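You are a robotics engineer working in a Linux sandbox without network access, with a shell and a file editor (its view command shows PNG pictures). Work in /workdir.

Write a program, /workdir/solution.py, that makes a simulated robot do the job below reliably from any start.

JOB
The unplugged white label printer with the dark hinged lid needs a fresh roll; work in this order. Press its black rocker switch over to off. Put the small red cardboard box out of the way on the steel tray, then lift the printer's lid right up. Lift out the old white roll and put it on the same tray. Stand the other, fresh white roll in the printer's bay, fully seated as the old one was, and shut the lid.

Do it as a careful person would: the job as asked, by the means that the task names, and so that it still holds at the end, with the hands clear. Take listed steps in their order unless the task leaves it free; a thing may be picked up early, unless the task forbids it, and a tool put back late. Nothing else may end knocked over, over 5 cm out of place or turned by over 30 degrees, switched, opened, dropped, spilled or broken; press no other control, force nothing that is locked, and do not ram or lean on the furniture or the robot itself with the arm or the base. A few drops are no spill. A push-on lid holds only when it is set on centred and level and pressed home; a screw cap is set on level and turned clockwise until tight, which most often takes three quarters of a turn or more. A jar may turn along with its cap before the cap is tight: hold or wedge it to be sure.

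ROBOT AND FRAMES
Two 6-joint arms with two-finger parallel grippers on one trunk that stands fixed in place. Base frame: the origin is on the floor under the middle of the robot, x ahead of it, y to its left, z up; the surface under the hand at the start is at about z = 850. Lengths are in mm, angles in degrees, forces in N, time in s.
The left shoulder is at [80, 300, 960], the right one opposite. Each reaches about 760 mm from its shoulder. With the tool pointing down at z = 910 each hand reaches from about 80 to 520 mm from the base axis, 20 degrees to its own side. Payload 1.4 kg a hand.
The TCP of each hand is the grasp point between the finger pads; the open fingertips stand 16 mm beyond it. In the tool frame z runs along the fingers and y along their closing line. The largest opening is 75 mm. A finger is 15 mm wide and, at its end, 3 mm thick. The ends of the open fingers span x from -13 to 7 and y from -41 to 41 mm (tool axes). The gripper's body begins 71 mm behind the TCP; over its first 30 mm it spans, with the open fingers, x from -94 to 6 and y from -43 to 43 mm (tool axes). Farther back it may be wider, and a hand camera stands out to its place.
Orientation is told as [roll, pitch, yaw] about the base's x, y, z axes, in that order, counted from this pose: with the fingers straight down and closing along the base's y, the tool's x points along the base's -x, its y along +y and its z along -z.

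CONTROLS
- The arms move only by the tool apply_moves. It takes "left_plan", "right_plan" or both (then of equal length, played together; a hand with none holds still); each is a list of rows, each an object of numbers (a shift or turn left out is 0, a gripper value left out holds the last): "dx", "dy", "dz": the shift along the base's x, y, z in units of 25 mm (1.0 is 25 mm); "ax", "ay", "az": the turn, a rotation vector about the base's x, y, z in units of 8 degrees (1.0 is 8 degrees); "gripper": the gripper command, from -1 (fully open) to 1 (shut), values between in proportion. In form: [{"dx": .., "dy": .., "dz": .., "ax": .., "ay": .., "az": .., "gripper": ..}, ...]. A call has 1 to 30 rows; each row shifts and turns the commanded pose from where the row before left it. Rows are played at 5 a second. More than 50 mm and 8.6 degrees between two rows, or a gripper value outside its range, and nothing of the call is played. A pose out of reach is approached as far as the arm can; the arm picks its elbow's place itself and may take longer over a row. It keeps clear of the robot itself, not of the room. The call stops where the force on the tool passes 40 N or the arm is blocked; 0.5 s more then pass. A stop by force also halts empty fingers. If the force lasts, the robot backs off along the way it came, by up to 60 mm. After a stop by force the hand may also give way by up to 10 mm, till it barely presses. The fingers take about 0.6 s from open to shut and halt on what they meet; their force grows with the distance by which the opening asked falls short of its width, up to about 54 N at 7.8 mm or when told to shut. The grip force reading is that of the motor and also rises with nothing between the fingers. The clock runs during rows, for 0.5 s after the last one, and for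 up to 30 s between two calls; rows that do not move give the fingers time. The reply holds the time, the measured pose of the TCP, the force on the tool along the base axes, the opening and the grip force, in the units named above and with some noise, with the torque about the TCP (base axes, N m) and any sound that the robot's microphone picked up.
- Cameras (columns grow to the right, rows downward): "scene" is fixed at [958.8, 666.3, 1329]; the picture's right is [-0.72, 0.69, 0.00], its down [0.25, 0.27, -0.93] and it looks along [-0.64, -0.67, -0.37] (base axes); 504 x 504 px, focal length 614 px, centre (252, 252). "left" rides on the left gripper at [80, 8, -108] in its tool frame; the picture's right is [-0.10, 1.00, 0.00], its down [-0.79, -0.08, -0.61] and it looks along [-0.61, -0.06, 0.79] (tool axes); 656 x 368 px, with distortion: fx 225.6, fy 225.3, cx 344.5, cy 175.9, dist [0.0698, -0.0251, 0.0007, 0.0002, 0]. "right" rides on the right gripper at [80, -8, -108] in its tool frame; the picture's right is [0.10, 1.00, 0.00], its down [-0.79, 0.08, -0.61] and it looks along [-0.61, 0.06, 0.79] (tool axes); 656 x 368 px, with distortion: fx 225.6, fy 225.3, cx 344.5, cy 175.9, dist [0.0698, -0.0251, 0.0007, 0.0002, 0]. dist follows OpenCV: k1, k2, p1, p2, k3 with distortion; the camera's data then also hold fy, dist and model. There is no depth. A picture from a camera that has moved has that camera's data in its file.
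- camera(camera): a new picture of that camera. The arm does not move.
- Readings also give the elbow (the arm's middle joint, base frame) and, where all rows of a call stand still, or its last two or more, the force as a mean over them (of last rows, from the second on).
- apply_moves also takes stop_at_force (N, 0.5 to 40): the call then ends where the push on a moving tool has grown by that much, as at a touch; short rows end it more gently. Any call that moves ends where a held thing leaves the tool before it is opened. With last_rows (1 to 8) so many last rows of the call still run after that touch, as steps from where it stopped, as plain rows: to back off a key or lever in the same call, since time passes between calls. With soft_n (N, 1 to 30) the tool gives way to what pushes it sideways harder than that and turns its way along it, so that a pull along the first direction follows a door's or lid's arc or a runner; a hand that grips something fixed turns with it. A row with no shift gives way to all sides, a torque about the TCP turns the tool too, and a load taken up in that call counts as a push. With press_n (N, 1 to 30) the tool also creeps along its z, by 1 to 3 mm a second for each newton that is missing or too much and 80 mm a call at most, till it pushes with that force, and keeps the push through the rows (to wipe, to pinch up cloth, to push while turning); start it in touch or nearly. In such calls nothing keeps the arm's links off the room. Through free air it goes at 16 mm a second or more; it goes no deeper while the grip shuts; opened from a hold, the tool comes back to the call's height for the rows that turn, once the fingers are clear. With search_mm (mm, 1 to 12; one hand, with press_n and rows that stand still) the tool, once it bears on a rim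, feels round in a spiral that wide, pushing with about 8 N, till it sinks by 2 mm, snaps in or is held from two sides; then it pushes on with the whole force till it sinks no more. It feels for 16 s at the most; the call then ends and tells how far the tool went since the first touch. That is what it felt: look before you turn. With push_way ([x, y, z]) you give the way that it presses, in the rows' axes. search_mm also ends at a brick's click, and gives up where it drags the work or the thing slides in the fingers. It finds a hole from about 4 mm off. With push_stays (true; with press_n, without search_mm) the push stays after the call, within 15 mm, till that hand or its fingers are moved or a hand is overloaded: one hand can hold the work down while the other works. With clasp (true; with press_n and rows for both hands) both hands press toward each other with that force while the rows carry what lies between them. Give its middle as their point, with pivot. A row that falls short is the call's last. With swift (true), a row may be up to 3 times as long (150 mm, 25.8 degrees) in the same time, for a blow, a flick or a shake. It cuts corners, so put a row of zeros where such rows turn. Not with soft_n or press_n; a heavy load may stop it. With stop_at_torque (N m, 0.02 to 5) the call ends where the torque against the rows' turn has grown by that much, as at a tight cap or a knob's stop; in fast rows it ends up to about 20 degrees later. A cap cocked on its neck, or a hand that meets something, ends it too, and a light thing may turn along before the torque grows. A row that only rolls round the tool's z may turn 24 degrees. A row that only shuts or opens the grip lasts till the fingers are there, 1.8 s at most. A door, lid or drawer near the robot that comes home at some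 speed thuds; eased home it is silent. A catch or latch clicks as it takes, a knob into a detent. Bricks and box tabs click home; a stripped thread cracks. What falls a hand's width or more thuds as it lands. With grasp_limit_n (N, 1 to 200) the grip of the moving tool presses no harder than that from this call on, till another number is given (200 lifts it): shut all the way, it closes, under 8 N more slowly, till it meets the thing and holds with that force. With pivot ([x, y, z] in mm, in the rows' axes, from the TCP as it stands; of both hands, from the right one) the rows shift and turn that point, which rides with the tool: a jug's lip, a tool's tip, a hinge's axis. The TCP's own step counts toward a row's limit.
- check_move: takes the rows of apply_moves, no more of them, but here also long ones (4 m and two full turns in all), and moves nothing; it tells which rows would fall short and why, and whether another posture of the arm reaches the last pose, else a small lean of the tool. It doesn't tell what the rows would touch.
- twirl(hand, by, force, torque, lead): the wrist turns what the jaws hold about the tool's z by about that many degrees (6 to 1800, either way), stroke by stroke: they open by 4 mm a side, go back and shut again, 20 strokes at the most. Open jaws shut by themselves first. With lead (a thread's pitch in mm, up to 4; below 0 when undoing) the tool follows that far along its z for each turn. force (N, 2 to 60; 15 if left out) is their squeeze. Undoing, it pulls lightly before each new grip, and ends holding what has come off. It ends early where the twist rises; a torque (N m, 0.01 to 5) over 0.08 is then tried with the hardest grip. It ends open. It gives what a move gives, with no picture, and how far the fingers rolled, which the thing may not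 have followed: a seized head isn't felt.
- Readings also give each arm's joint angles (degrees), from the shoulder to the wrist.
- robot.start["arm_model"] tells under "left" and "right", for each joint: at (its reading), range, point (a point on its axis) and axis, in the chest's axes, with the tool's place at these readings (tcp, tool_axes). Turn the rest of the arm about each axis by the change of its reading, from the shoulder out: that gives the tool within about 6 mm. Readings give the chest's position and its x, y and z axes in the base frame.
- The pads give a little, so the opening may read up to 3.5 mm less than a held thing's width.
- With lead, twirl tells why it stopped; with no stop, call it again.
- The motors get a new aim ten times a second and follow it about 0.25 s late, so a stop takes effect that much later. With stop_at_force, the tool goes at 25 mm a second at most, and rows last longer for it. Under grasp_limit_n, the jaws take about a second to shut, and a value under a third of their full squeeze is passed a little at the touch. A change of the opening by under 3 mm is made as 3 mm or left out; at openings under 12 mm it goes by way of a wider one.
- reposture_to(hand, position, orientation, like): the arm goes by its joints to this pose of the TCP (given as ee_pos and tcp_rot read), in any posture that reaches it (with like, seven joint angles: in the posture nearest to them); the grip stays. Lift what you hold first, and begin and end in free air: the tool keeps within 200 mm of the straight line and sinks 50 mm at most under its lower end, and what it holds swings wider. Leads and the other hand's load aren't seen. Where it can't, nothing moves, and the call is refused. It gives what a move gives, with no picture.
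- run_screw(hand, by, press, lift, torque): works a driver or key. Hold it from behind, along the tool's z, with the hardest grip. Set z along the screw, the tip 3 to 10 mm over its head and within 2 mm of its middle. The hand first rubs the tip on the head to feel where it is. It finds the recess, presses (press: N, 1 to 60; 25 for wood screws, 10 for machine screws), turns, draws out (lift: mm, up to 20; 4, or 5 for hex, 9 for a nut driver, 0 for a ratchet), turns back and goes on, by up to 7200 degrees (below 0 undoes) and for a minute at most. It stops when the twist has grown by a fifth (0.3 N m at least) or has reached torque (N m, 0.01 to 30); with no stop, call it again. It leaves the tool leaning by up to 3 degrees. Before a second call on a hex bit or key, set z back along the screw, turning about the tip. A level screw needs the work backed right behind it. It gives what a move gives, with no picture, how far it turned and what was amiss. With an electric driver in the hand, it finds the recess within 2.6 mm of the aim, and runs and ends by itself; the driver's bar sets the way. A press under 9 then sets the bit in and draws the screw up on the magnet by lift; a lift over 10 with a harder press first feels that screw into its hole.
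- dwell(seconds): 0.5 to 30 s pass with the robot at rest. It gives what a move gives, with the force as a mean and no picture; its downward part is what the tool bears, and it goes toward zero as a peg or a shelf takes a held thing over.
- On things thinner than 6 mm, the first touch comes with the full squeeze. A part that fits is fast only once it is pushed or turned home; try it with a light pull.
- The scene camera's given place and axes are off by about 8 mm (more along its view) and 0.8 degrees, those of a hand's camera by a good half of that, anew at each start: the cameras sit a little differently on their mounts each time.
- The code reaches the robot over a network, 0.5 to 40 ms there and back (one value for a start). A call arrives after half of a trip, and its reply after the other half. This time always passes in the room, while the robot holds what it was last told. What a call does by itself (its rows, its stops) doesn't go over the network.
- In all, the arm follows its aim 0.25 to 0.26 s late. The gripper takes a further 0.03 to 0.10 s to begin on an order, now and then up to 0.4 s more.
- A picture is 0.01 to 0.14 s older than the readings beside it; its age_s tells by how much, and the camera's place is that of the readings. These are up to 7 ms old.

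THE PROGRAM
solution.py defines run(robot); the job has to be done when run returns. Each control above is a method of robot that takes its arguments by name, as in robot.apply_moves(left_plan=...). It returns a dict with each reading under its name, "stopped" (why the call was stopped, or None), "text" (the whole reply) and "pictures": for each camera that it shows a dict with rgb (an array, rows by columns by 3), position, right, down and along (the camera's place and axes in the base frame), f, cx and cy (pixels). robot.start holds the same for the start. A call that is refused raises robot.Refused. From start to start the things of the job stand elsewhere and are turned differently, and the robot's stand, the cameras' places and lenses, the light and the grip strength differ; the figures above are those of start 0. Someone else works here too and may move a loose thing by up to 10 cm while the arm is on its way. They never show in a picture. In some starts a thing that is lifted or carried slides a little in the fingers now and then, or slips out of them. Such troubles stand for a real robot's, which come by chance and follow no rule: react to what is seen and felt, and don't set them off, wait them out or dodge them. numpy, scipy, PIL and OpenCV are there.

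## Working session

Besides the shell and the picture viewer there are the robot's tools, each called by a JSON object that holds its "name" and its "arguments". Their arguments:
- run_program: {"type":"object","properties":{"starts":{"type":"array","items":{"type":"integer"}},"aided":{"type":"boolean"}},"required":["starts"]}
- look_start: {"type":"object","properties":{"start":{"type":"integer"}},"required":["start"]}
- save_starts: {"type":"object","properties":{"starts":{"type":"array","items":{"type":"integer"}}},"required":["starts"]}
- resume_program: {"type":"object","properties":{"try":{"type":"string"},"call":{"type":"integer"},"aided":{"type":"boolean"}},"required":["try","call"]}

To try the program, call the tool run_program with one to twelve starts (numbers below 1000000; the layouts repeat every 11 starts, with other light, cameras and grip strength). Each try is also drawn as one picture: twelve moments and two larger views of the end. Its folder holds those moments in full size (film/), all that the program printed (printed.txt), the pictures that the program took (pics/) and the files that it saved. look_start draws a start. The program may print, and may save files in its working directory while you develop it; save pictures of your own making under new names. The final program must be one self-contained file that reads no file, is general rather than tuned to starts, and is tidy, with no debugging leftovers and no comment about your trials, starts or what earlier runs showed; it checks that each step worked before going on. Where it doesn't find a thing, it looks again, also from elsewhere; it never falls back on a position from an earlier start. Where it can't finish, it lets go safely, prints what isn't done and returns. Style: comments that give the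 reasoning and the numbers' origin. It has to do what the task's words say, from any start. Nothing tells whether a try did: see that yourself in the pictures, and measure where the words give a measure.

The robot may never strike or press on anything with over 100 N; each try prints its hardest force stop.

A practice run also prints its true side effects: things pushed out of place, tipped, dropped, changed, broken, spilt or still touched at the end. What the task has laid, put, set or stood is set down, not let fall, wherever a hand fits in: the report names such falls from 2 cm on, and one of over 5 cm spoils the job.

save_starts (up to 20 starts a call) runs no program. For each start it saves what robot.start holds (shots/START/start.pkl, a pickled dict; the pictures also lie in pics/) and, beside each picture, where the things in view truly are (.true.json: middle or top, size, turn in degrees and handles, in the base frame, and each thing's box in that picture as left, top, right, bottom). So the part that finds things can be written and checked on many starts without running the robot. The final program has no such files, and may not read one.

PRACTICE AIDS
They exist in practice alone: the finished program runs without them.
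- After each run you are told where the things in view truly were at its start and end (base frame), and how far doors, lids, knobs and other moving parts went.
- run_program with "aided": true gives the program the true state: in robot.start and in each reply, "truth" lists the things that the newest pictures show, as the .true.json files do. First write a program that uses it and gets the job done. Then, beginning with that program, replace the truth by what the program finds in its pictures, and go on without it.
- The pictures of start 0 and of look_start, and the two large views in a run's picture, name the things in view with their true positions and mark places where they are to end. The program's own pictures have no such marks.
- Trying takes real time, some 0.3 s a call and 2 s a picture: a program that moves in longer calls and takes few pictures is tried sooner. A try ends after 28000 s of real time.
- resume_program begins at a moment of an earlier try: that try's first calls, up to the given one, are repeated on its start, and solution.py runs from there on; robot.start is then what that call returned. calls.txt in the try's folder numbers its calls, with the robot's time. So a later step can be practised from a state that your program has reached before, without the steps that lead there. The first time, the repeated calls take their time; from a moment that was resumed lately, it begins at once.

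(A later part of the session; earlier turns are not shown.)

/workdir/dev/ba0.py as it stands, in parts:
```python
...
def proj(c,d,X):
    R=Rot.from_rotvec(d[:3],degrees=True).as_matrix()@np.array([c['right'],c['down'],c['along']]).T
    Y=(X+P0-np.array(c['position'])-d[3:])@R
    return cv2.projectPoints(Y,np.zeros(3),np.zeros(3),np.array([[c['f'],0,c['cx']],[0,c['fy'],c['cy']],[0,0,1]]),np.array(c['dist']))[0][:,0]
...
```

View /workdir/pics/z1.png

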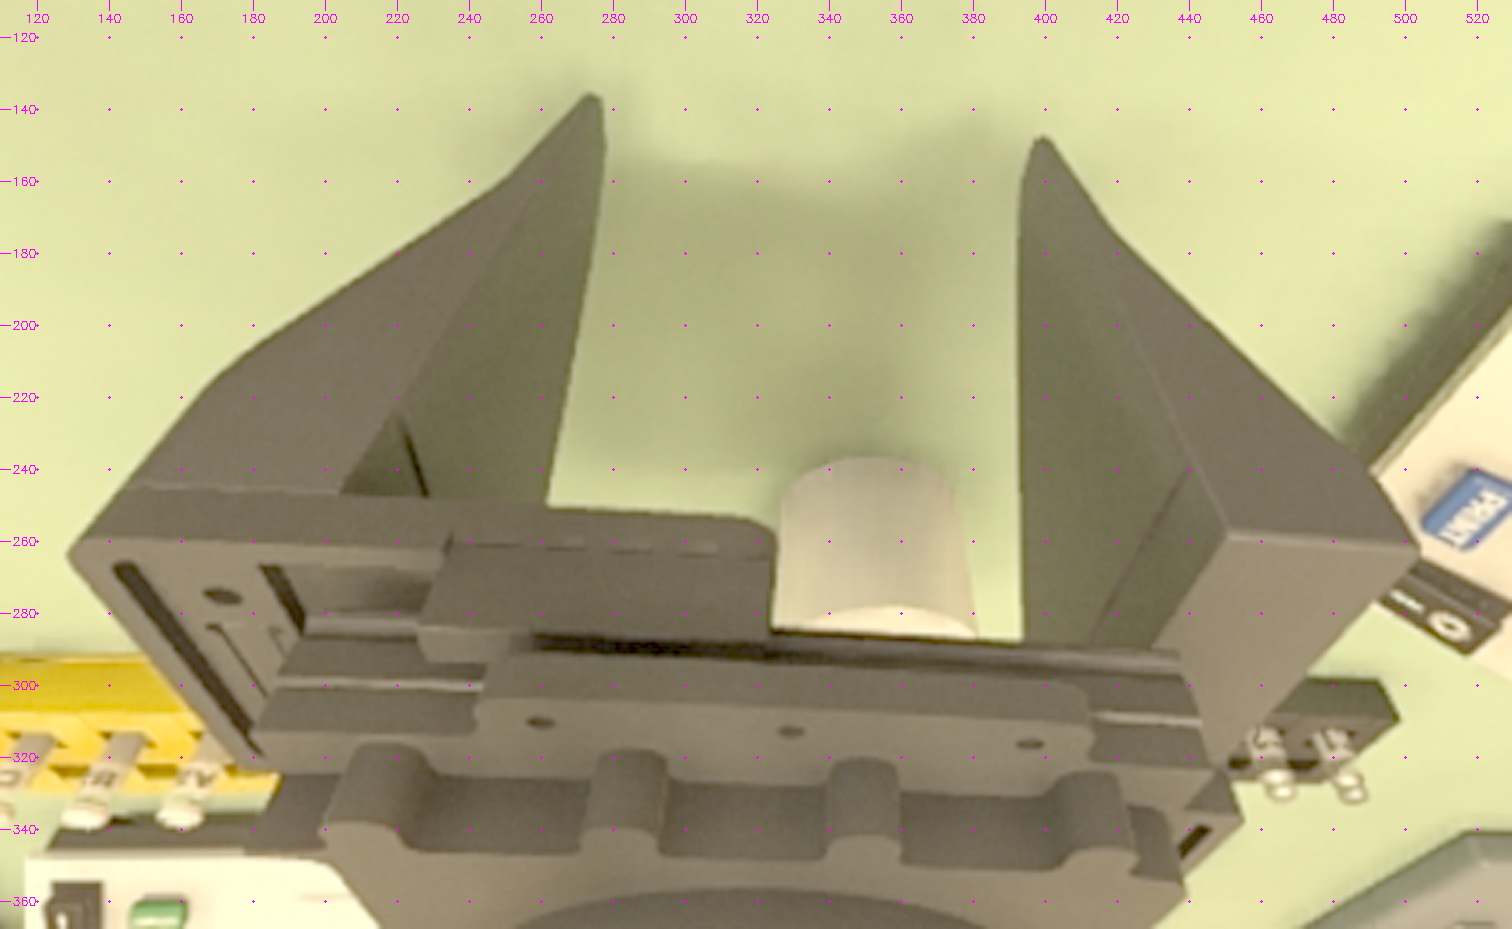

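View /workdir/pics/z2.png

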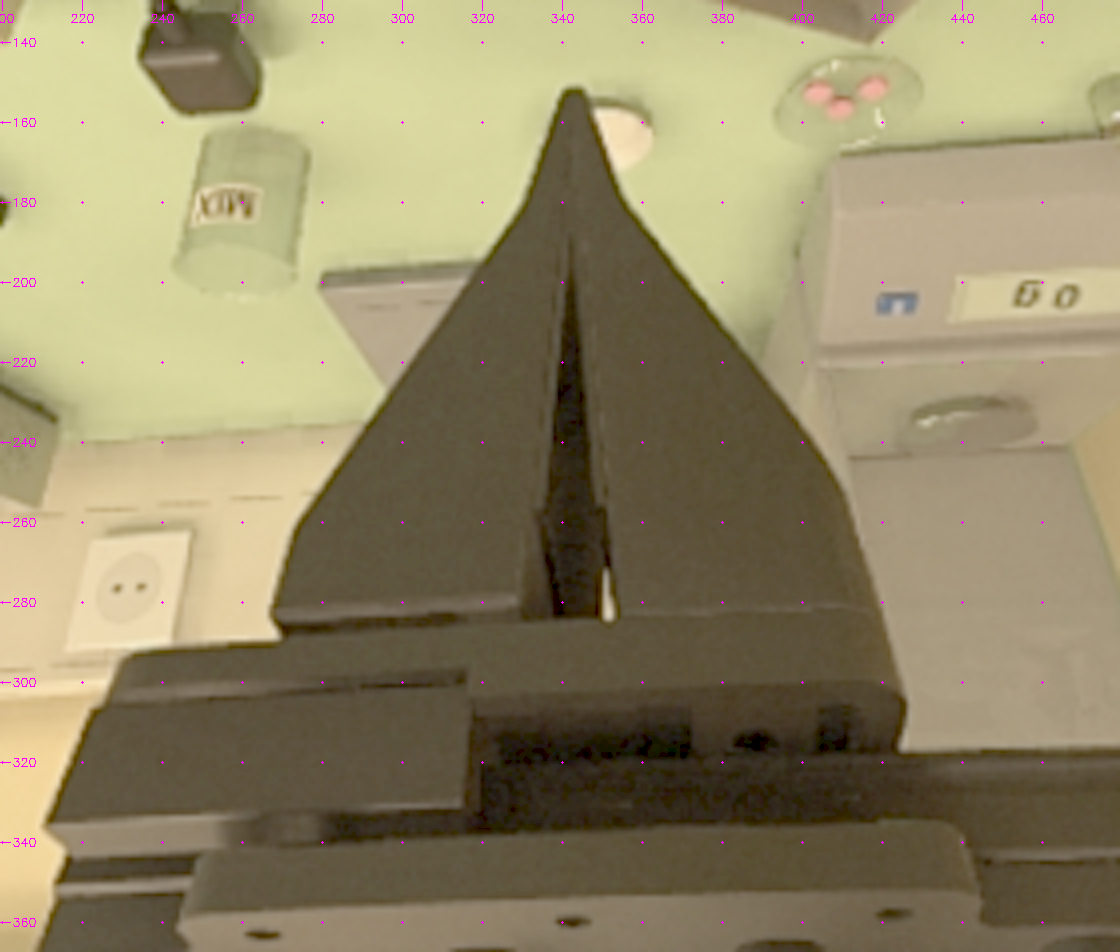

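View /workdir/pics/z3.png

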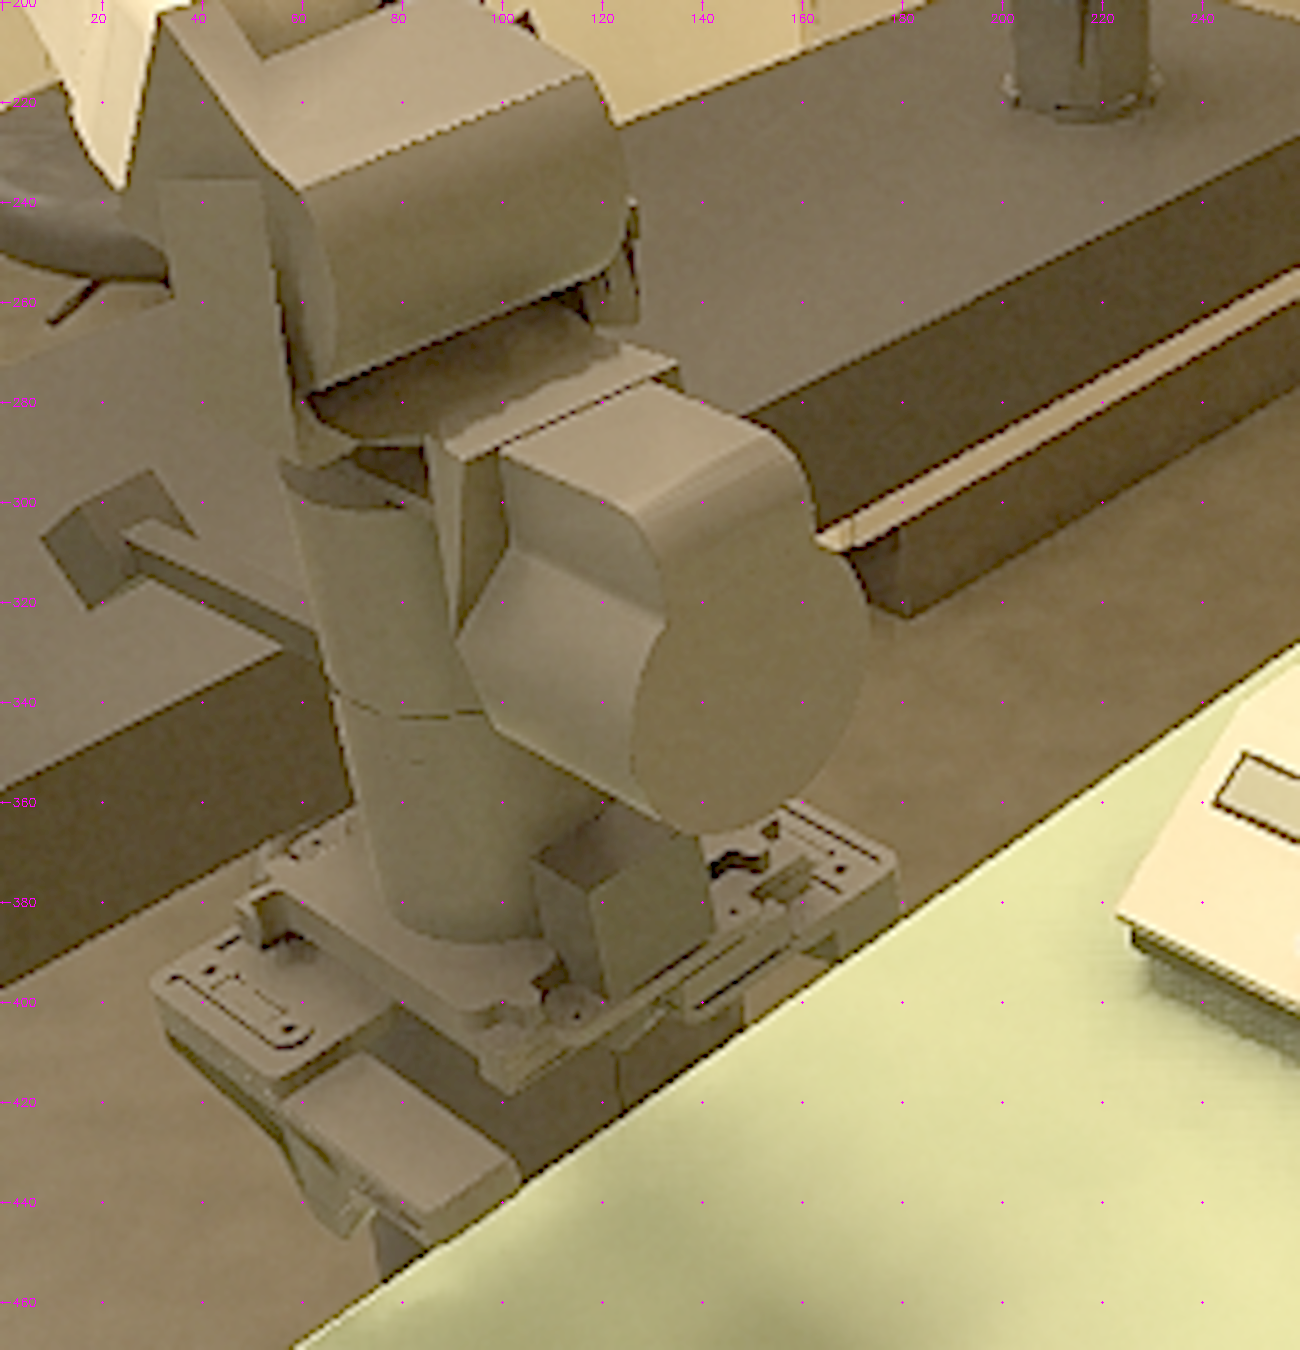

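```bash
mkdir -p /workdir/dev/src; cd /workdir/dev; cat > src/10_geom.py <<'EOF'
import itertools

import cv2
import numpy as np
from scipy.ndimage import map_coordinates
from scipy.optimize import least_squares
from scipy.spatial import ConvexHull
from scipy.spatial.transform import Rotation

# ---------------------------------------------------------------------------
# Poses are 4x4 matrices; lengths are in mm, angles in degrees.
# ---------------------------------------------------------------------------
X, Y, Z = np.eye(3)
norm = np.linalg.norm
inv = np.linalg.inv


def pose(rot=None, pos=(0, 0, 0)):
    T = np.eye(4)
    if rot is not None:
        T[:3, :3] = rot
    T[:3, 3] = pos
    return T


def turn(vec):
    return Rotation.from_rotvec(vec, degrees=True).as_matrix()


def rotvec(rot):
    return Rotation.from_matrix(rot).as_rotvec(degrees=True)


def shift(*vec):
    return pose(None, vec[0] if len(vec) == 1 else vec)


def about(vec, pivot):
    """The motion that turns by the rotation vector about the pivot."""
    rot = turn(vec)
    return pose(rot, pivot - rot @ pivot)


def level(pos, yaw=0.0):
    return pose(turn(Z * yaw), pos)


def yaw_of(T):
    return np.degrees(np.arctan2(T[1, 0], T[0, 0]))


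def at(T, points=(0, 0, 0)):
    return np.asarray(points, float) @ T[:3, :3].T + T[:3, 3]


def unit(v):
    return v / norm(v, axis=-1, keepdims=True)


def gap(a, b):
    """Shift and rotation vector that take pose a to pose b."""
    return b[:3, 3] - a[:3, 3], rotvec(b[:3, :3] @ a[:3, :3].T)


def blend(a, b, t):
    d, w = gap(a, b)
    return pose(turn(w * t) @ a[:3, :3], at(a) + d * t)


def grid(*axes):
    return np.array(list(itertools.product(*axes)), float)


class Solid:
    """A convex part. Its tint names the channel in which it is brighter than
    what lies round it; a part without a tint only hides others."""

    def __init__(self, corners, tint=None):
        self.corners, self.tint = np.asarray(corners, float), tint
        hull = ConvexHull(self.corners)
        self.faces = hull.equations
        self.planes = np.unique(hull.equations.round(5), axis=0)
        self.edges = np.array([(i, j, *np.delete(hull.simplices[i], k))
                               for i, row in enumerate(hull.neighbors) for k, j in enumerate(row)])

    def moved(self, T):
        return Solid(at(T, self.corners), self.tint)

    def depth(self, points):
        """How far the points lie outside (a lower bound; negative inside)."""
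        return (points @ self.planes[:, :3].T + self.planes[:, 3]).max(-1)

    def outline(self, eye, step):
        """Points on the silhouette, `step` radians apart, each with the
        edge's direction and the way out of the silhouette."""
        front = self.faces[:, :3] @ eye + self.faces[:, 3] > 0
        rim = self.edges[front[self.edges[:, 0]] & ~front[self.edges[:, 1]]]
        out = [np.zeros((0, 9))]
        for a, b in self.corners[rim[:, 2:]]:
            angle = norm(unit(a - eye) - unit(b - eye))
            if angle > 0.4 * step:
                n = max(1, int(angle / step))
                away = unit(np.cross(a - eye, b - eye))
                away *= np.sign(away @ (a - self.corners.mean(0)))
                points = a + np.outer((np.arange(n) + 0.5) / n, b - a)
                out.append(np.c_[points, np.tile(np.r_[unit(b - a), away], (n, 1))])
        return np.vstack(out)

    def hides(self, eye, points):
        """Whether the sight line to each point runs through the part."""
        start = self.planes[:, :3] @ eye + self.planes[:, 3] + 0.3   # grazing lines pass
        slope = (points - eye) @ self.planes[:, :3].T
        t = -start / np.where(abs(slope) < 1e-9, 1e-9, slope)
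        enter = np.where(slope < 0, t, 0).max(1)
        leave = np.where(slope >= 0, t, 1).min(1)
        return np.maximum(enter, 0) < np.minimum(leave, 1)


def block(xs, ys, zs, tint=None, frame=np.eye(4)):
    return Solid(at(frame, grid(xs, ys, zs)), tint)


def drum(radius, zs, tint=None, sides=28):
    angles = np.arange(sides) * 2 * np.pi / sides
    return Solid([(radius * np.cos(a), radius * np.sin(a), z) for a in angles for z in zs], tint)


EOF
cat > src/30_view.py <<'EOF'
# ---------------------------------------------------------------------------
# Seeing: outlines of known shapes are fitted to the edges of a picture.
# ---------------------------------------------------------------------------
# Each tint is a mix of R, G and B, scaled so that a clear edge of that kind
# has a slope of 1 a pixel or more under the room's yellow light.
TINTS = {"dark": np.array([-0.5, -0.5, 0]) / 9, "white": np.array([1, -0.72, 0.15]) / 4.5,
         "blue": np.array([-1, 0, 1]) / 7, "red": np.array([1, -1.5, 0]) / 9,
         "core": np.array([0, -0.6, -0.4]) / 7, "steel": np.array([1, -1.1, 0.1]) / 2.5}


class View:
    """A picture and the pose of its camera (x right, y down, z along)."""

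    def __init__(self, picture):
        self.rgb = picture["rgb"].astype(np.float32)
        self.focal = np.array([picture["f"], picture.get("fy", picture["f"])])
        self.centre = np.array([picture["cx"], picture["cy"]])
        self.dist = np.array(picture.get("dist", np.zeros(5)), float)
        axes = np.array([picture["right"], picture["down"], picture["along"]]).T
        self.given = pose(Rotation.from_matrix(axes).as_matrix(), picture["position"])
        self.pose = self.given
        self.open = np.ones(self.rgb.shape[:2], np.uint8)   # 0 where the own gripper is
        self.others = []                                    # solids that may stand in the way
        self._channels = {}

    def channel(self, tint, blur=0.7):
        if (tint, blur) not in self._channels:
            mixed = self.rgb @ TINTS[tint].astype(np.float32)
            self._channels[tint, blur] = cv2.GaussianBlur(mixed, (0, 0), blur)
        return self._channels[tint, blur]

    def project(self, points):
        """Pixels of points; far outside the picture for what the lens cannot
        see (its polynomial folds back beyond a radius of 1.9)."""
        p = (points - self.pose[:3, 3]) @ self.pose[:3, :3]
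        xy = p[..., :2] / np.maximum(p[..., 2:], 1e-3)
        x, y = xy[..., 0], xy[..., 1]
        r2 = np.minimum(x * x + y * y, 3.6)
        k1, k2, p1, p2, k3 = self.dist
        gain = 1 + r2 * (k1 + r2 * (k2 + r2 * k3))
        skew = np.stack([2 * p1 * x * y + p2 * (r2 + 2 * x * x), p1 * (r2 + 2 * y * y) + 2 * p2 * x * y], -1)
        return np.clip((xy * gain[..., None] + skew * (r2 < 3.6)[..., None]) * self.focal + self.centre, -3e3, 3e3)

    def rays(self, pixels):
        matrix = np.array([[self.focal[0], 0, self.centre[0]], [0, self.focal[1], self.centre[1]], [0, 0, 1]])
        xy = cv2.undistortPoints(np.array(pixels, float).reshape(-1, 1, 2), matrix, self.dist)[:, 0]
        return unit(np.c_[xy, np.ones(len(xy))]) @ self.pose[:3, :3].T

    def on_level(self, pixels, z):
        """Where the pixels' rays meet the height z (10 m off if they never do)."""
        rays, eye = self.rays(pixels), at(self.pose)
        reach = (z - eye[2]) / np.where(abs(rays[:, 2]) < 1e-6, 1e-6, rays[:, 2])
        return eye + rays * np.where(reach > 0, np.minimum(reach, 1e4), 1e4)[:, None]

    def shows(self, pixels):
        h, w = self.open.shape
        u, v = np.rint(pixels).astype(int).T
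        inside = (u > 2) & (u < w - 3) & (v > 2) & (v < h - 3)
        return (inside & (self.open[np.clip(v, 0, h - 1), np.clip(u, 0, w - 1)] > 0)).T

    def sees(self, points):
        seen = self.shows(self.project(points))
        for solid in self.others:
            seen &= ~solid.hides(at(self.pose), points)
        return seen

    def colours(self, points):
        u, v = self.project(points).T
        return np.stack([map_coordinates(self.rgb[..., c], [v, u], order=1, mode="nearest").T for c in range(3)], -1)

    def blobs(self, mask, least):
        """Pixel lists of the mask's patches, the largest first."""
        _, labels, stats, _ = cv2.connectedComponentsWithStats(mask.astype(np.uint8) & self.open)
        areas = stats[:, cv2.CC_STAT_AREA]
        return [np.argwhere(labels == i)[:, ::-1] for i in np.argsort(-areas) if i and areas[i] >= least]


class Outline:
    """The visible edge points of a shape that stands at pose T."""

    def __init__(self, view, shape, T, spacing=3.5):
        eye = at(inv(T), at(view.pose))
        rows, tints = [], []
        for part in shape:
            if part.tint:
                found = part.outline(eye, spacing / view.focal[0])
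                for other in shape:
                    if other is not part:
                        found = found[~other.hides(eye, found[:, :3])]
                rows.append(found)
                tints += [part.tint] * len(found)
        rows = np.vstack(rows)
        points = at(T, rows[:, :3])
        keep = view.sees(points)
        self.view, self.share = view, keep.mean() if len(keep) else 0.0
        self.points, self.tints, rows = points[keep], np.array(tints)[keep], rows[keep]
        self.pixels = view.project(self.points)
        self.along = unit(view.project(self.points + rows[:, 3:6] @ T[:3, :3].T * 0.2) - self.pixels)
        outside = view.project(self.points + rows[:, 6:] @ T[:3, :3].T * 0.2) - self.pixels
        self.normals = self.along[:, ::-1] * (1, -1)
        self.normals *= np.sign((self.normals * outside).sum(1))[:, None]

    def sample(self, pixels, blur):
        """Each point's own channel at pixels[point, ...]."""
        values = np.zeros(pixels.shape[:-1])
        for tint in set(self.tints):
            own = self.tints == tint
            values[own] = map_coordinates(self.view.channel(tint, blur), [pixels[own][..., 1], pixels[own][..., 0]],
                                          order=1, mode="nearest")
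        return values

    def edges(self, reach):
        """Offset (pixels, outward) and strength (0 to 1) of the best edge
        within reach of each point; near edges are preferred."""
        t = np.arange(-reach - 1, reach + 1.1, 0.5)
        line = self.pixels[:, None] + self.normals[:, None] * t[:, None]
        profile = np.mean([self.sample(line + self.along[:, None] * s, 0.7) for s in (-1, 0, 1)], 0)
        slope = (profile[:, :-2] - profile[:, 2:]) * self.view.shows(line[:, 1:-1])
        left, mid, right = slope[:, :-2], slope[:, 1:-1], slope[:, 2:]
        peaks = (mid >= left) & (mid >= right) & (mid > 0)
        best = (peaks * np.sqrt(np.clip(mid, 0, 4)) / (1 + (t[2:-2] / reach) ** 2)).argmax(1)
        pick = np.arange(len(best)), best
        bend = np.minimum(left[pick] - 2 * mid[pick] + right[pick], -1e-6)
        offset = t[2:-2][best] + np.clip(0.25 * (left[pick] - right[pick]) / bend, -0.5, 0.5)
        return offset, np.clip(mid[pick], 0, 1) * peaks[pick]

    def scores(self, motions, blur):
        """How well the outline lies on edges after each of many motions."""
        moved = np.einsum("mij,nj->nmi", motions[:, :3, :3], self.points) + motions[:, :3, 3]
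        pixels = self.view.project(moved)
        step = self.normals[:, None] * blur
        contrast = self.sample(pixels - step, blur) - self.sample(pixels + step, blur)
        return (np.clip(contrast / 2, -0.3, 1) * self.view.shows(pixels)).mean(0)


class Fit:
    """A shape's pose, moved till its outline lies on the picture's edges.

    The pose may turn about `pivot` and shift, along the base's axes, by about
    `sigma` (3 angles, 3 lengths) from `prior`. `match` is the share of the
    visible outline that was found, `count` the number of those points and
    `info` the inverse covariance of the six motions."""

    def __init__(self, view, shape, T, sigma, pivot=None, prior=None, reaches=(7, 5, 3, 2, 2)):
        prior = T if prior is None else prior
        local = at(inv(prior), at(prior) if pivot is None else pivot)
        self.pose, self.match, self.count, self.share = T, 0.0, 0, 0.0
        stiffness = np.diag(1 / np.square(sigma, dtype=float))
        for reach in reaches:
            line = Outline(view, shape, T)
            if len(line.points) < 8:
                return
            offset, strength = line.edges(reach)
            centre = at(T, local)
            moves = [np.cross(np.radians(a), line.points - centre) for a in (X, Y, Z)] + [X, Y, Z]
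            slopes = np.stack([((view.project(line.points + 0.05 * m) - line.pixels) * line.normals).sum(1) / 0.05
                               for m in moves], 1)
            moved = np.r_[gap(prior, T)[1], centre - at(prior, local)]
            step = np.zeros(6)
            for scale in reach * np.array([0.6, 0.4, 0.3, 0.3]):
                # Neighbouring points err alike, so each counts as 1.5 px of noise.
                weight = strength / (1 + ((offset - slopes @ step) / scale) ** 2) ** 2 / 1.5 ** 2
                self.info = slopes.T @ (slopes * weight[:, None])
                step = np.linalg.solve(self.info + stiffness, slopes.T @ (weight * offset) - stiffness @ moved)
            T = shift(step[3:]) @ about(step[:3], centre) @ T
        found = (abs(offset - slopes @ step) < 1.2) * np.clip(2 * strength - 0.3, 0, 1)
        self.pose, self.match, self.count, self.share = T, found.mean(), found.sum(), line.share


EOF
cat > shapes0.py <<'EOF'
from lib import *
PAR=dict(zn=18.2,zb=15.2,yk=-50.3,zt=54.4,lx0=-50.6,lx1=14.1,ls0=36.3,ls1=53.8,lh=.8,sx0=32.7,sx1=52.7,ss0=9.9,ss1=40,sh=2,stx=11.5,sty=-45.3,hx=39,hy0=-7.5,hy1=11.9,hz=69.1,bx=39,by0=15.2,by1=95.5,
 kx0=-2.5,kx1=18.5,ks0=11.5,ks1=22.5,kh0=1.5,kh1=3.5,W=60,yf=-105,yb=105,rx0=35,rx1=49,rs0=13,rs1=37,rh=8)
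def printer(p,lid=True):
    g=type('P',(),p)
    ang=np.degrees(np.arctan2(g.zt-g.zn,g.yk-g.yf))
    F=pose(turn(X*ang),(0,g.yf,g.zn))
    out=[Solid([(x,y,z) for x in(-g.W,g.W) for y,z in((g.yf,g.zb),(g.yf,g.zn),(g.yk,g.zt),(g.yb,g.zt),(g.yb,g.zb))],'white'),
      block((g.lx0,g.lx1),(g.ls0,g.ls1),(0,g.lh),'dark',F),
      Solid(at(F,np.r_[grid((g.sx0,g.sx1),(g.ss0,g.ss1),(0,g.sh)),grid((g.rx0,g.rx1),(g.rs1,),(g.rh,)),grid((g.rx0,g.rx1),(g.rs0,),(g.rh-3,))]),'dark'),
      block((g.kx0,g.kx1),(g.ks0,g.ks1),(g.kh0,g.kh1),'blue',F),
      block((-g.stx,g.stx),(g.sty,g.hy0+1),(g.zt,g.zt+.5),'dark'),
      block((-g.hx,g.hx),(g.hy0,g.hy1),(g.zt,g.hz),'blue'),
      block((-g.bx,g.bx),(g.by0,g.by1),(g.zt,80),'dark')]
    if lid: out+=[block((-46,46),(10,103),(79,126)),block((-25,25),(-5,11),(96,103))]
    return out
EOF
cat > lib.py <<'EOF'
import glob,pickle,json,os,sys
for _f in sorted(glob.glob('/workdir/dev/src/*.py')): exec(compile(open(_f).read(),_f,'exec'))
np.set_printoptions(precision=1,suppress=True,linewidth=200)
def draw(view,items,s=2,box=None):
    im=cv2.resize((255*(view.rgb[...,::-1]/255)**.7).astype(np.uint8),None,fx=s,fy=s,interpolation=cv2.INTER_CUBIC)
    for c in cv2.findContours(1-view.open,cv2.RETR_LIST,cv2.CHAIN_APPROX_SIMPLE)[0]: cv2.polylines(im,[(c*s).astype(np.int32)],True,(255,255,0),1)
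    for shape,T in items:
        o=Outline(view,shape,T)
        if not len(o.points): continue
        off,st=o.edges(2)
        for p,a,b in zip(o.pixels,off,st):
            cv2.circle(im,tuple(np.rint(((p+.5)*s-.5)*16).astype(int).tolist()),16,(0,160,0) if abs(a)<1.2 and b>.4 else (255,0,255),-1,cv2.LINE_AA,4)
    if box is not None: im=im[int(box[1]*s):int(box[3]*s),int(box[0]*s):int(box[2]*s)]
    return im
def sheet(ims,out,cols=2):
    h=max(i.shape[0] for i in ims);w=max(i.shape[1] for i in ims)
    W=np.zeros((h*((len(ims)+cols-1)//cols),w*cols,3),np.uint8)
    for k,i in enumerate(ims): W[h*(k//cols):h*(k//cols)+i.shape[0],w*(k%cols):w*(k%cols)+i.shape[1]]=i
    cv2.imwrite(out,W)
def label(im,t):
    im=np.ascontiguousarray(im); cv2.putText(im,t,(4,16),0,.5,(0,0,0),3); cv2.putText(im,t,(4,16),0,.5,(255,255,255),1); return im
def load_pic(path):
    p=json.load(open(path[:-4]+'.json')); p['rgb']=cv2.imread(path)[...,::-1].copy(); return p
def truth(i):
    seen={}
    for j in sorted(map(int,os.listdir('/workdir/shots'))):
        if j%11==i%11:
            for c in ['scene','left','right']:
                for t in json.load(open(f'/workdir/shots/{j}/pics/000_{c}.true.json'))['things']:
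                    n=t['name']
                    if n=='label roll': n='old' if t['centre'][2]>900 else 'fresh'
                    seen.setdefault(n,t)
    l=seen['label printer lid']['centre']
    seen['P']=level((l[0],l[1]-53,850))
    return seen
EOF
cat > t1.py <<'EOF'
from shapes0 import *
import time
L=pickle.load(open('../runs/004_start3/log.pkl','rb'))
P=level((520,-90,850)); sh=printer(PAR); ims=[]
for n,r in L:
    for c,p in r['pictures'].items():
        if n=='start' and c!='scene': continue
        t0=time.time()
        v=View(p); eye=at(v.pose)
        o=Outline(v,sh,P,7)
        g=grid(np.arange(-7,7.1,1),np.arange(-7,7.1,1),np.arange(-6,6.1,2))@v.pose[:3,:3].T*(1 if c!='scene' else .35)
        M=np.array([about(w,eye) for w in g]); sc=o.scores(M,2.5)
        f=Fit(v,sh,M[sc.argmax()]@P,[4,4,4,10,10,10],eye,P)
        v.pose=P@inv(f.pose)@v.pose
        print(n,c,round(sc.max(),2),round(f.match,2),round(f.count),*gap(v.given,v.pose),round(time.time()-t0,2))
        if c!='scene': ims.append(label(draw(v,[(sh,P)],1.5,(0,0,656,260)),n))
sheet(ims[:10],'../pics/m.png');sheet(ims[10:],'../pics/m2.png')
EOF
python3 t1.py
```

```text
start scene 0.79 0.88 182 [ 0.  -1.9  1.8] [ 0.6  0.2 -0.7] 0.21
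up right 0.72 0.67 112 [ 3.5 -1.6  3.7] [0.4 2.9 1.1] 0.14
lup left 0.8 0.84 47 [ 4.9 -0.5 -3.7] [0.6 1.3 1.8] 0.11
scene scene 0.85 0.96 199 [ 0.7 -2.1  2.7] [ 0.6  0.2 -0.6] 0.19
v0 right 0.93 0.92 191 [ 3.6 -4.4  3.3] [-0.6  2.9  1. ] 0.18
v1 right 0.92 0.85 212 [ 4.7 -2.9  3.8] [-0.6  3.   1. ] 0.2
v2 right 0.87 0.75 220 [ 3.8 -3.5  1. ] [-1.   2.5  0.8] 0.21
v3 right 0.92 0.74 213 [ 4.4 -1.2  1.4] [-0.8  2.1  1.4] 0.2
v4 right 0.8 0.72 207 [ 4.1 -5.   1.7] [-1.3  3.2  1.1] 0.22
v5 right 0.88 0.78 159 [ 2.9 -6.5 -1.8] [-0.9  2.7  1.2] 0.14
v6 right 0.82 0.71 51 [ 3.2 -6.8 -0.3] [-2.2  2.3  1. ] 0.1
v7 right 0.86 0.88 156 [  4.  -10.5  -1.3] [-2.5  2.8  1.7] 0.14
v8 right 0.81 0.84 195 [  3. -11.  -2.] [-2.7  2.6  1.7] 0.19
v9 right 0.86 0.95 170 [ 3.2 -8.3  1.3] [-2.3  3.   1.9] 0.16
v10 right 0.94 0.9 188 [ 4.4 -4.6  3.1] [-0.6  3.2  1.4] 0.16
scene2 scene 0.96 0.94 195 [ 1.  -0.7  3.3] [ 0.5  0.3 -0.6] 0.17
l0 left 0.83 0.83 88 [ 8.  -3.5 -4.1] [1.  1.6 1.7] 0.13
l1 left 0.69 0.86 51 [ 2.1 -5.4  0.8] [2.  0.8 1.9] 0.11
l2 left 0.72 0.69 92 [-1.7 -4.6 -0.5] [1.9 0.  2.7] 0.15
l3 left 0.75 0.87 65 [ 8.6  0.5 -4.1] [0.4 1.3 1.4] 0.11
```

View /workdir/pics/m.png

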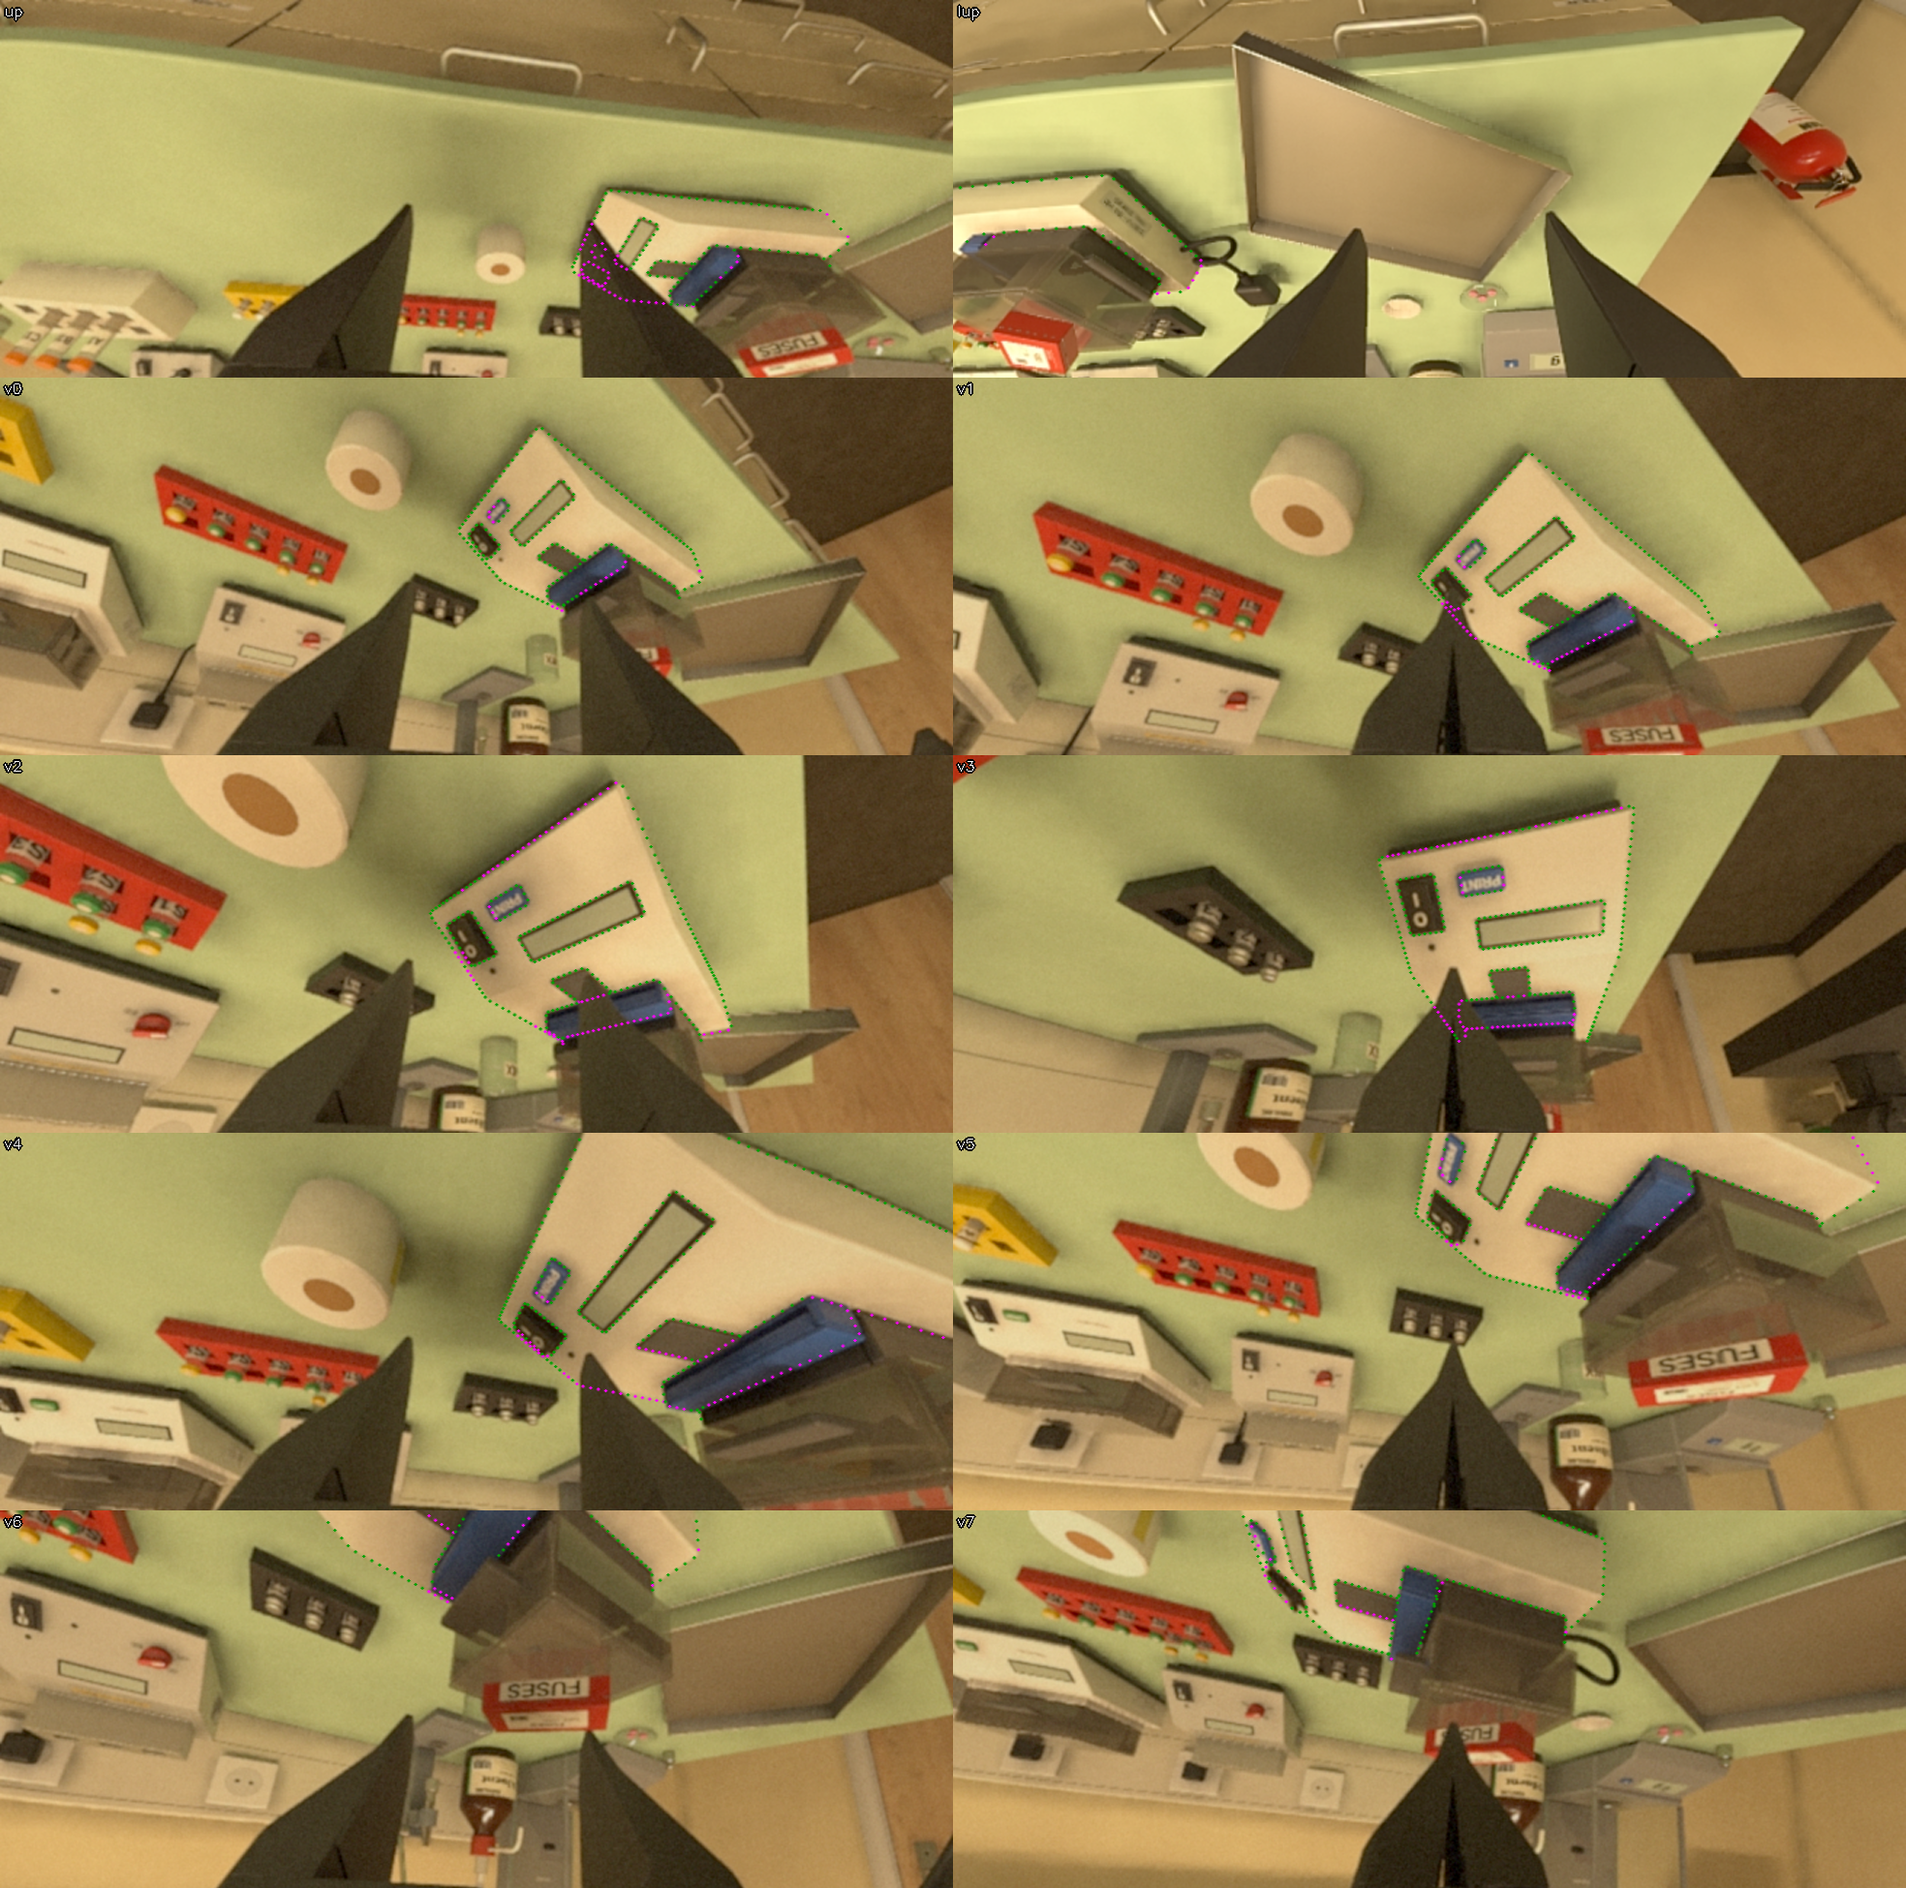

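```bash
cd /workdir/dev; cat > refine.py <<'EOF'
from lib import *
def weights(shape,T,o):
    """express outline points as a mix of corners"""
    C=np.vstack([p.corners for p in shape]); loc=at(inv(T),o.points)
    E=[];k=0
    for p in shape:
        if p.tint: E.append(np.unique(np.sort(p.edges[:,2:],1),axis=0)+k)
        k+=len(p.corners)
    E=np.vstack(E); a=C[E[:,0]]; d=C[E[:,1]]-a
    t=np.clip(((loc[:,None]-a)*d).sum(-1)/(d*d).sum(-1),0,1)
    dist=norm(a+t[...,None]*d-loc[:,None],axis=-1); j=dist.argmin(1)
    return E[j],t[np.arange(len(j)),j]
def joint(par,free,items,sig,rounds=4,psig=3,reach=2.5):
    """items: dict(view,make(par)->shape,T,prior,pivot,group)"""
    par=dict(par); p0=dict(par)
    for rd in range(rounds):
        groups=sorted({it['group'] for it in items},key=str); n=len(free); N=n+6*len(groups)
        H=np.zeros((N,N)); b=np.zeros(N); rms=[]
        cache={}
        for it in items:
            key=it.get('key')
            if key not in cache:
                sh=it['make'](par); C=np.vstack([p.corners for p in sh])
                cache[key]=sh,[(np.vstack([p.corners for p in it['make']({**par,k:par[k]+.01})])-C)/.01 for k in free]
            sh,dC=cache[key]; v=it['view']; T=it['T']
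            o=Outline(v,sh,T,2.5)
            if len(o.points)<5: continue
            off,st=o.edges(reach); E,t=weights(sh,T,o)
            c=at(T,at(inv(it['prior']),it['pivot']))
            moves=[(d[E[:,0]]*(1-t[:,None])+d[E[:,1]]*t[:,None])@T[:3,:3].T for d in dC]+[np.cross(np.radians(a),o.points-c) for a in(X,Y,Z)]+[X,Y,Z]
            J=np.stack([((v.project(o.points+.05*m)-o.pixels)*o.normals).sum(1)/.05 for m in moves],1)
            w=st/(1+(off/1.2)**2)**2
            idx=np.r_[np.arange(n),n+6*groups.index(it['group'])+np.arange(6)]
            H[np.ix_(idx,idx)]+=J.T@(J*w[:,None]); b[idx]+=J.T@(w*off); rms.append(np.sqrt((w*off**2).sum()/w.sum()))
        for g,G in enumerate(groups):
            it=[i for i in items if i['group']==G][0]
            c=at(it['T'],at(inv(it['prior']),it['pivot'])); m=np.r_[gap(it['prior'],it['T'])[1],c-it['pivot']]
            idx=n+6*g+np.arange(6); s=1/np.square(it.get('sig',sig)); H[idx,idx]+=s; b[idx]-=s*m
        for i,k in enumerate(free): H[i,i]+=1/psig**2; b[i]-=(par[k]-p0[k])/psig**2
        d=np.linalg.solve(H,b)
        for i,k in enumerate(free): par[k]+=d[i]
        for it in items:
            s=d[n+6*groups.index(it['group']):][:6]; c=at(it['T'],at(inv(it['prior']),it['pivot']))
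            it['T']=shift(s[3:])@about(s[:3],c)@it['T']
        print('rms',np.mean(rms).round(3))
    sd=np.sqrt(np.diag(inv(H)))
    print({k:round(float(v),1) for k,v in par.items()}); print({k:round(float(s),2) for k,s in zip(free,sd)})
    return par
EOF
cat > t2.py <<'EOF'
from refine import *
R0=np.diag([-1.,1,-1])
def toolpose(r,h): return pose(Rotation.from_euler('xyz',r[h+'_tcp_rot'],degrees=True).as_matrix()@R0,r[h+'_ee_pos'])
FP=dict(xa0=-3,xa1=3,t0=2,xb0=-14,xb1=4,t1=5.5,xc0=-35,xc1=5,t2=20,yi=1,zb=-6,ya=0,yb=0)
def fingers(p,w):
    g=type('P',(),p); out=[]
    for s in(1,-1):
        a=grid((g.xa0,g.xa1),(g.ya,g.t0),(16,)); b=grid((g.xb0,g.xb1),(g.yb,g.t1),(g.zb,)); c=grid((g.xc0,g.xc1),(g.yi,g.t2),(-40,))
        for P in (np.r_[a,b],np.r_[b,c]): out.append(Solid((P+[0,w/2,0])*[1,s,1],'dark'))
        out.append(Solid((grid((-30,8),(-1,g.t1-1.5),(g.zb-1,g.zb+1))+[0,w/2,0])*[1,s,1]) if 0 else Solid((np.r_[b*[1,1,0]+[0,0,g.zb-1],b*[1,1,0]+[0,0,g.zb+1]]+[0,w/2,0])*[1,s,1]+np.tile(grid((-.5,.5),(-.5*s,.5*s),(0,)),(2,1))))
    out.append(block((-90,9),(-70,70),(-70,-38)))
    return out
items=[];mounts={'left':[],'right':[]}
def add(r,h,g):
    v=View(r['pictures'][h]); M=inv(toolpose(r,h))@v.given; mounts[h].append(M); w=r[h+'_gripper_width']
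    w=75 if w>74 else w
    items.append(dict(view=v,h=h,make=lambda p,w=w:fingers(p,w),key=w,T=np.eye(4),prior=np.eye(4),group=(g,h),w=w))
for i in sorted(map(int,os.listdir('../shots'))):
    s=pickle.load(open(f'../shots/{i}/start.pkl','rb'))
    for h in('left','right'): add(s,h,i)
for n,r in pickle.load(open('../runs/004_start3/log.pkl','rb'))[1:]:
    for h in r['pictures']:
        if h!='scene': add(r,h,3)
MT={h:pose(Rotation.from_matrix([m[:3,:3] for m in M]).mean().as_matrix(),np.mean([m[:3,3] for m in M],0)) for h,M in mounts.items()}
with np.printoptions(precision=4): print(MT)
done={}
for it in items:
    v=it['view']; v.pose=MT[it['h']]; it['pivot']=at(v.pose)
    if it['group'] not in done:
        sh=fingers(FP,it['w']); o=Outline(v,sh,np.eye(4)); a=np.arange(-10,10.1,1.25); M=np.array([shift(g) for g in grid(a,a,a)])
        f=Fit(v,sh,M[o.scores(M,2).argmax()],[.4,.4,.4,4,4,4],at(v.pose),np.eye(4)); done[it['group']]=f.pose
    it['T']=done[it['group']]
par=joint(FP,list(FP),items,[.3,.3,.3,2.6,2.6,2.6],rounds=10,psig=5,reach=4)
par=joint(par,list(FP),items,[.3,.3,.3,2.6,2.6,2.6],rounds=5,psig=5)
for h in MT:
    D=np.array([np.r_[gap(it['prior'],it['T'])[1],at(it['T'],it['pivot'])-it['pivot']] for it in items[:62] if it['h']==h]); print(h,D.mean(0),D.std(0),abs(D).max(0))
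sheet([draw(it['view'],[(fingers(par,it['w']),it['T'])],3,(190,120,490,250)) for it in items[:6]+items[62:68]],'../pics/m.png')
EOF
python3 t2.py
```

```text
{'left': array([[  -0.0976,   -0.7868,   -0.6094,   79.8808],
       [   0.9952,   -0.0771,   -0.0598,    7.8477],
       [   0.0001,   -0.6123,    0.7906, -108.7479],
       [   0.    ,    0.    ,    0.    ,    1.    ]]), 'right': array([[   0.0977,   -0.7868,   -0.6094,   79.7652],
       [   0.9952,    0.0773,    0.0598,   -7.3687],
       [   0.0001,   -0.6123,    0.7906, -108.0329],
       [   0.    ,    0.    ,    0.    ,    1.    ]])}
rms 0.667
rms 0.572
rms 0.379
rms 0.214
rms 0.192
rms 0.189
rms 0.188
rms 0.188
rms 0.188
rms 0.188
{'xa0': -4.9, 'xa1': 6.7, 't0': 2.2, 'xb0': -27.0, 'xb1': 8.1, 't1': 6.2, 'xc0': -35.0, 'xc1': 8.1, 't2': 17.7, 'yi': -1.1, 'zb': -12.3, 'ya': -0.4, 'yb': -0.5}
{'xa0': 0.41, 'xa1': 0.37, 't0': 0.09, 'xb0': 0.73, 'xb1': 0.35, 't1': 0.08, 'xc0': 5.0, 'xc1': 0.37, 't2': 0.2, 'yi': 0.12, 'zb': 0.34, 'ya': 0.08, 'yb': 0.13}
rms 0.187
rms 0.186
rms 0.187
rms 0.186
rms 0.186
{'xa0': -5.0, 'xa1': 6.7, 't0': 2.2, 'xb0': -27.4, 'xb1': 8.1, 't1': 6.2, 'xc0': -35.0, 'xc1': 8.1, 't2': 17.7, 'yi': -1.1, 'zb': -12.4, 'ya': -0.4, 'yb': -0.4}
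{'xa0': 0.41, 'xa1': 0.37, 't0': 0.09, 'xb0': 0.74, 'xb1': 0.35, 't1': 0.08, 'xc0': 5.0, 'xc1': 0.37, 't2': 0.2, 'yi': 0.12, 'zb': 0.34, 'ya': 0.08, 'yb': 0.13}
left [ 0.2 -0.  -0.   0.   0.  -2.1] [0.2 0.2 0.1 3.6 2.2 4.5] [ 0.6  0.3  0.4  6.9  7.4 11.8]
right [-0.  -0.   0.  -0.  -0.1 -2. ] [0.2 0.1 0.2 3.4 2.5 4. ] [ 0.5  0.3  0.4  7.3  6.5 10.2]
```

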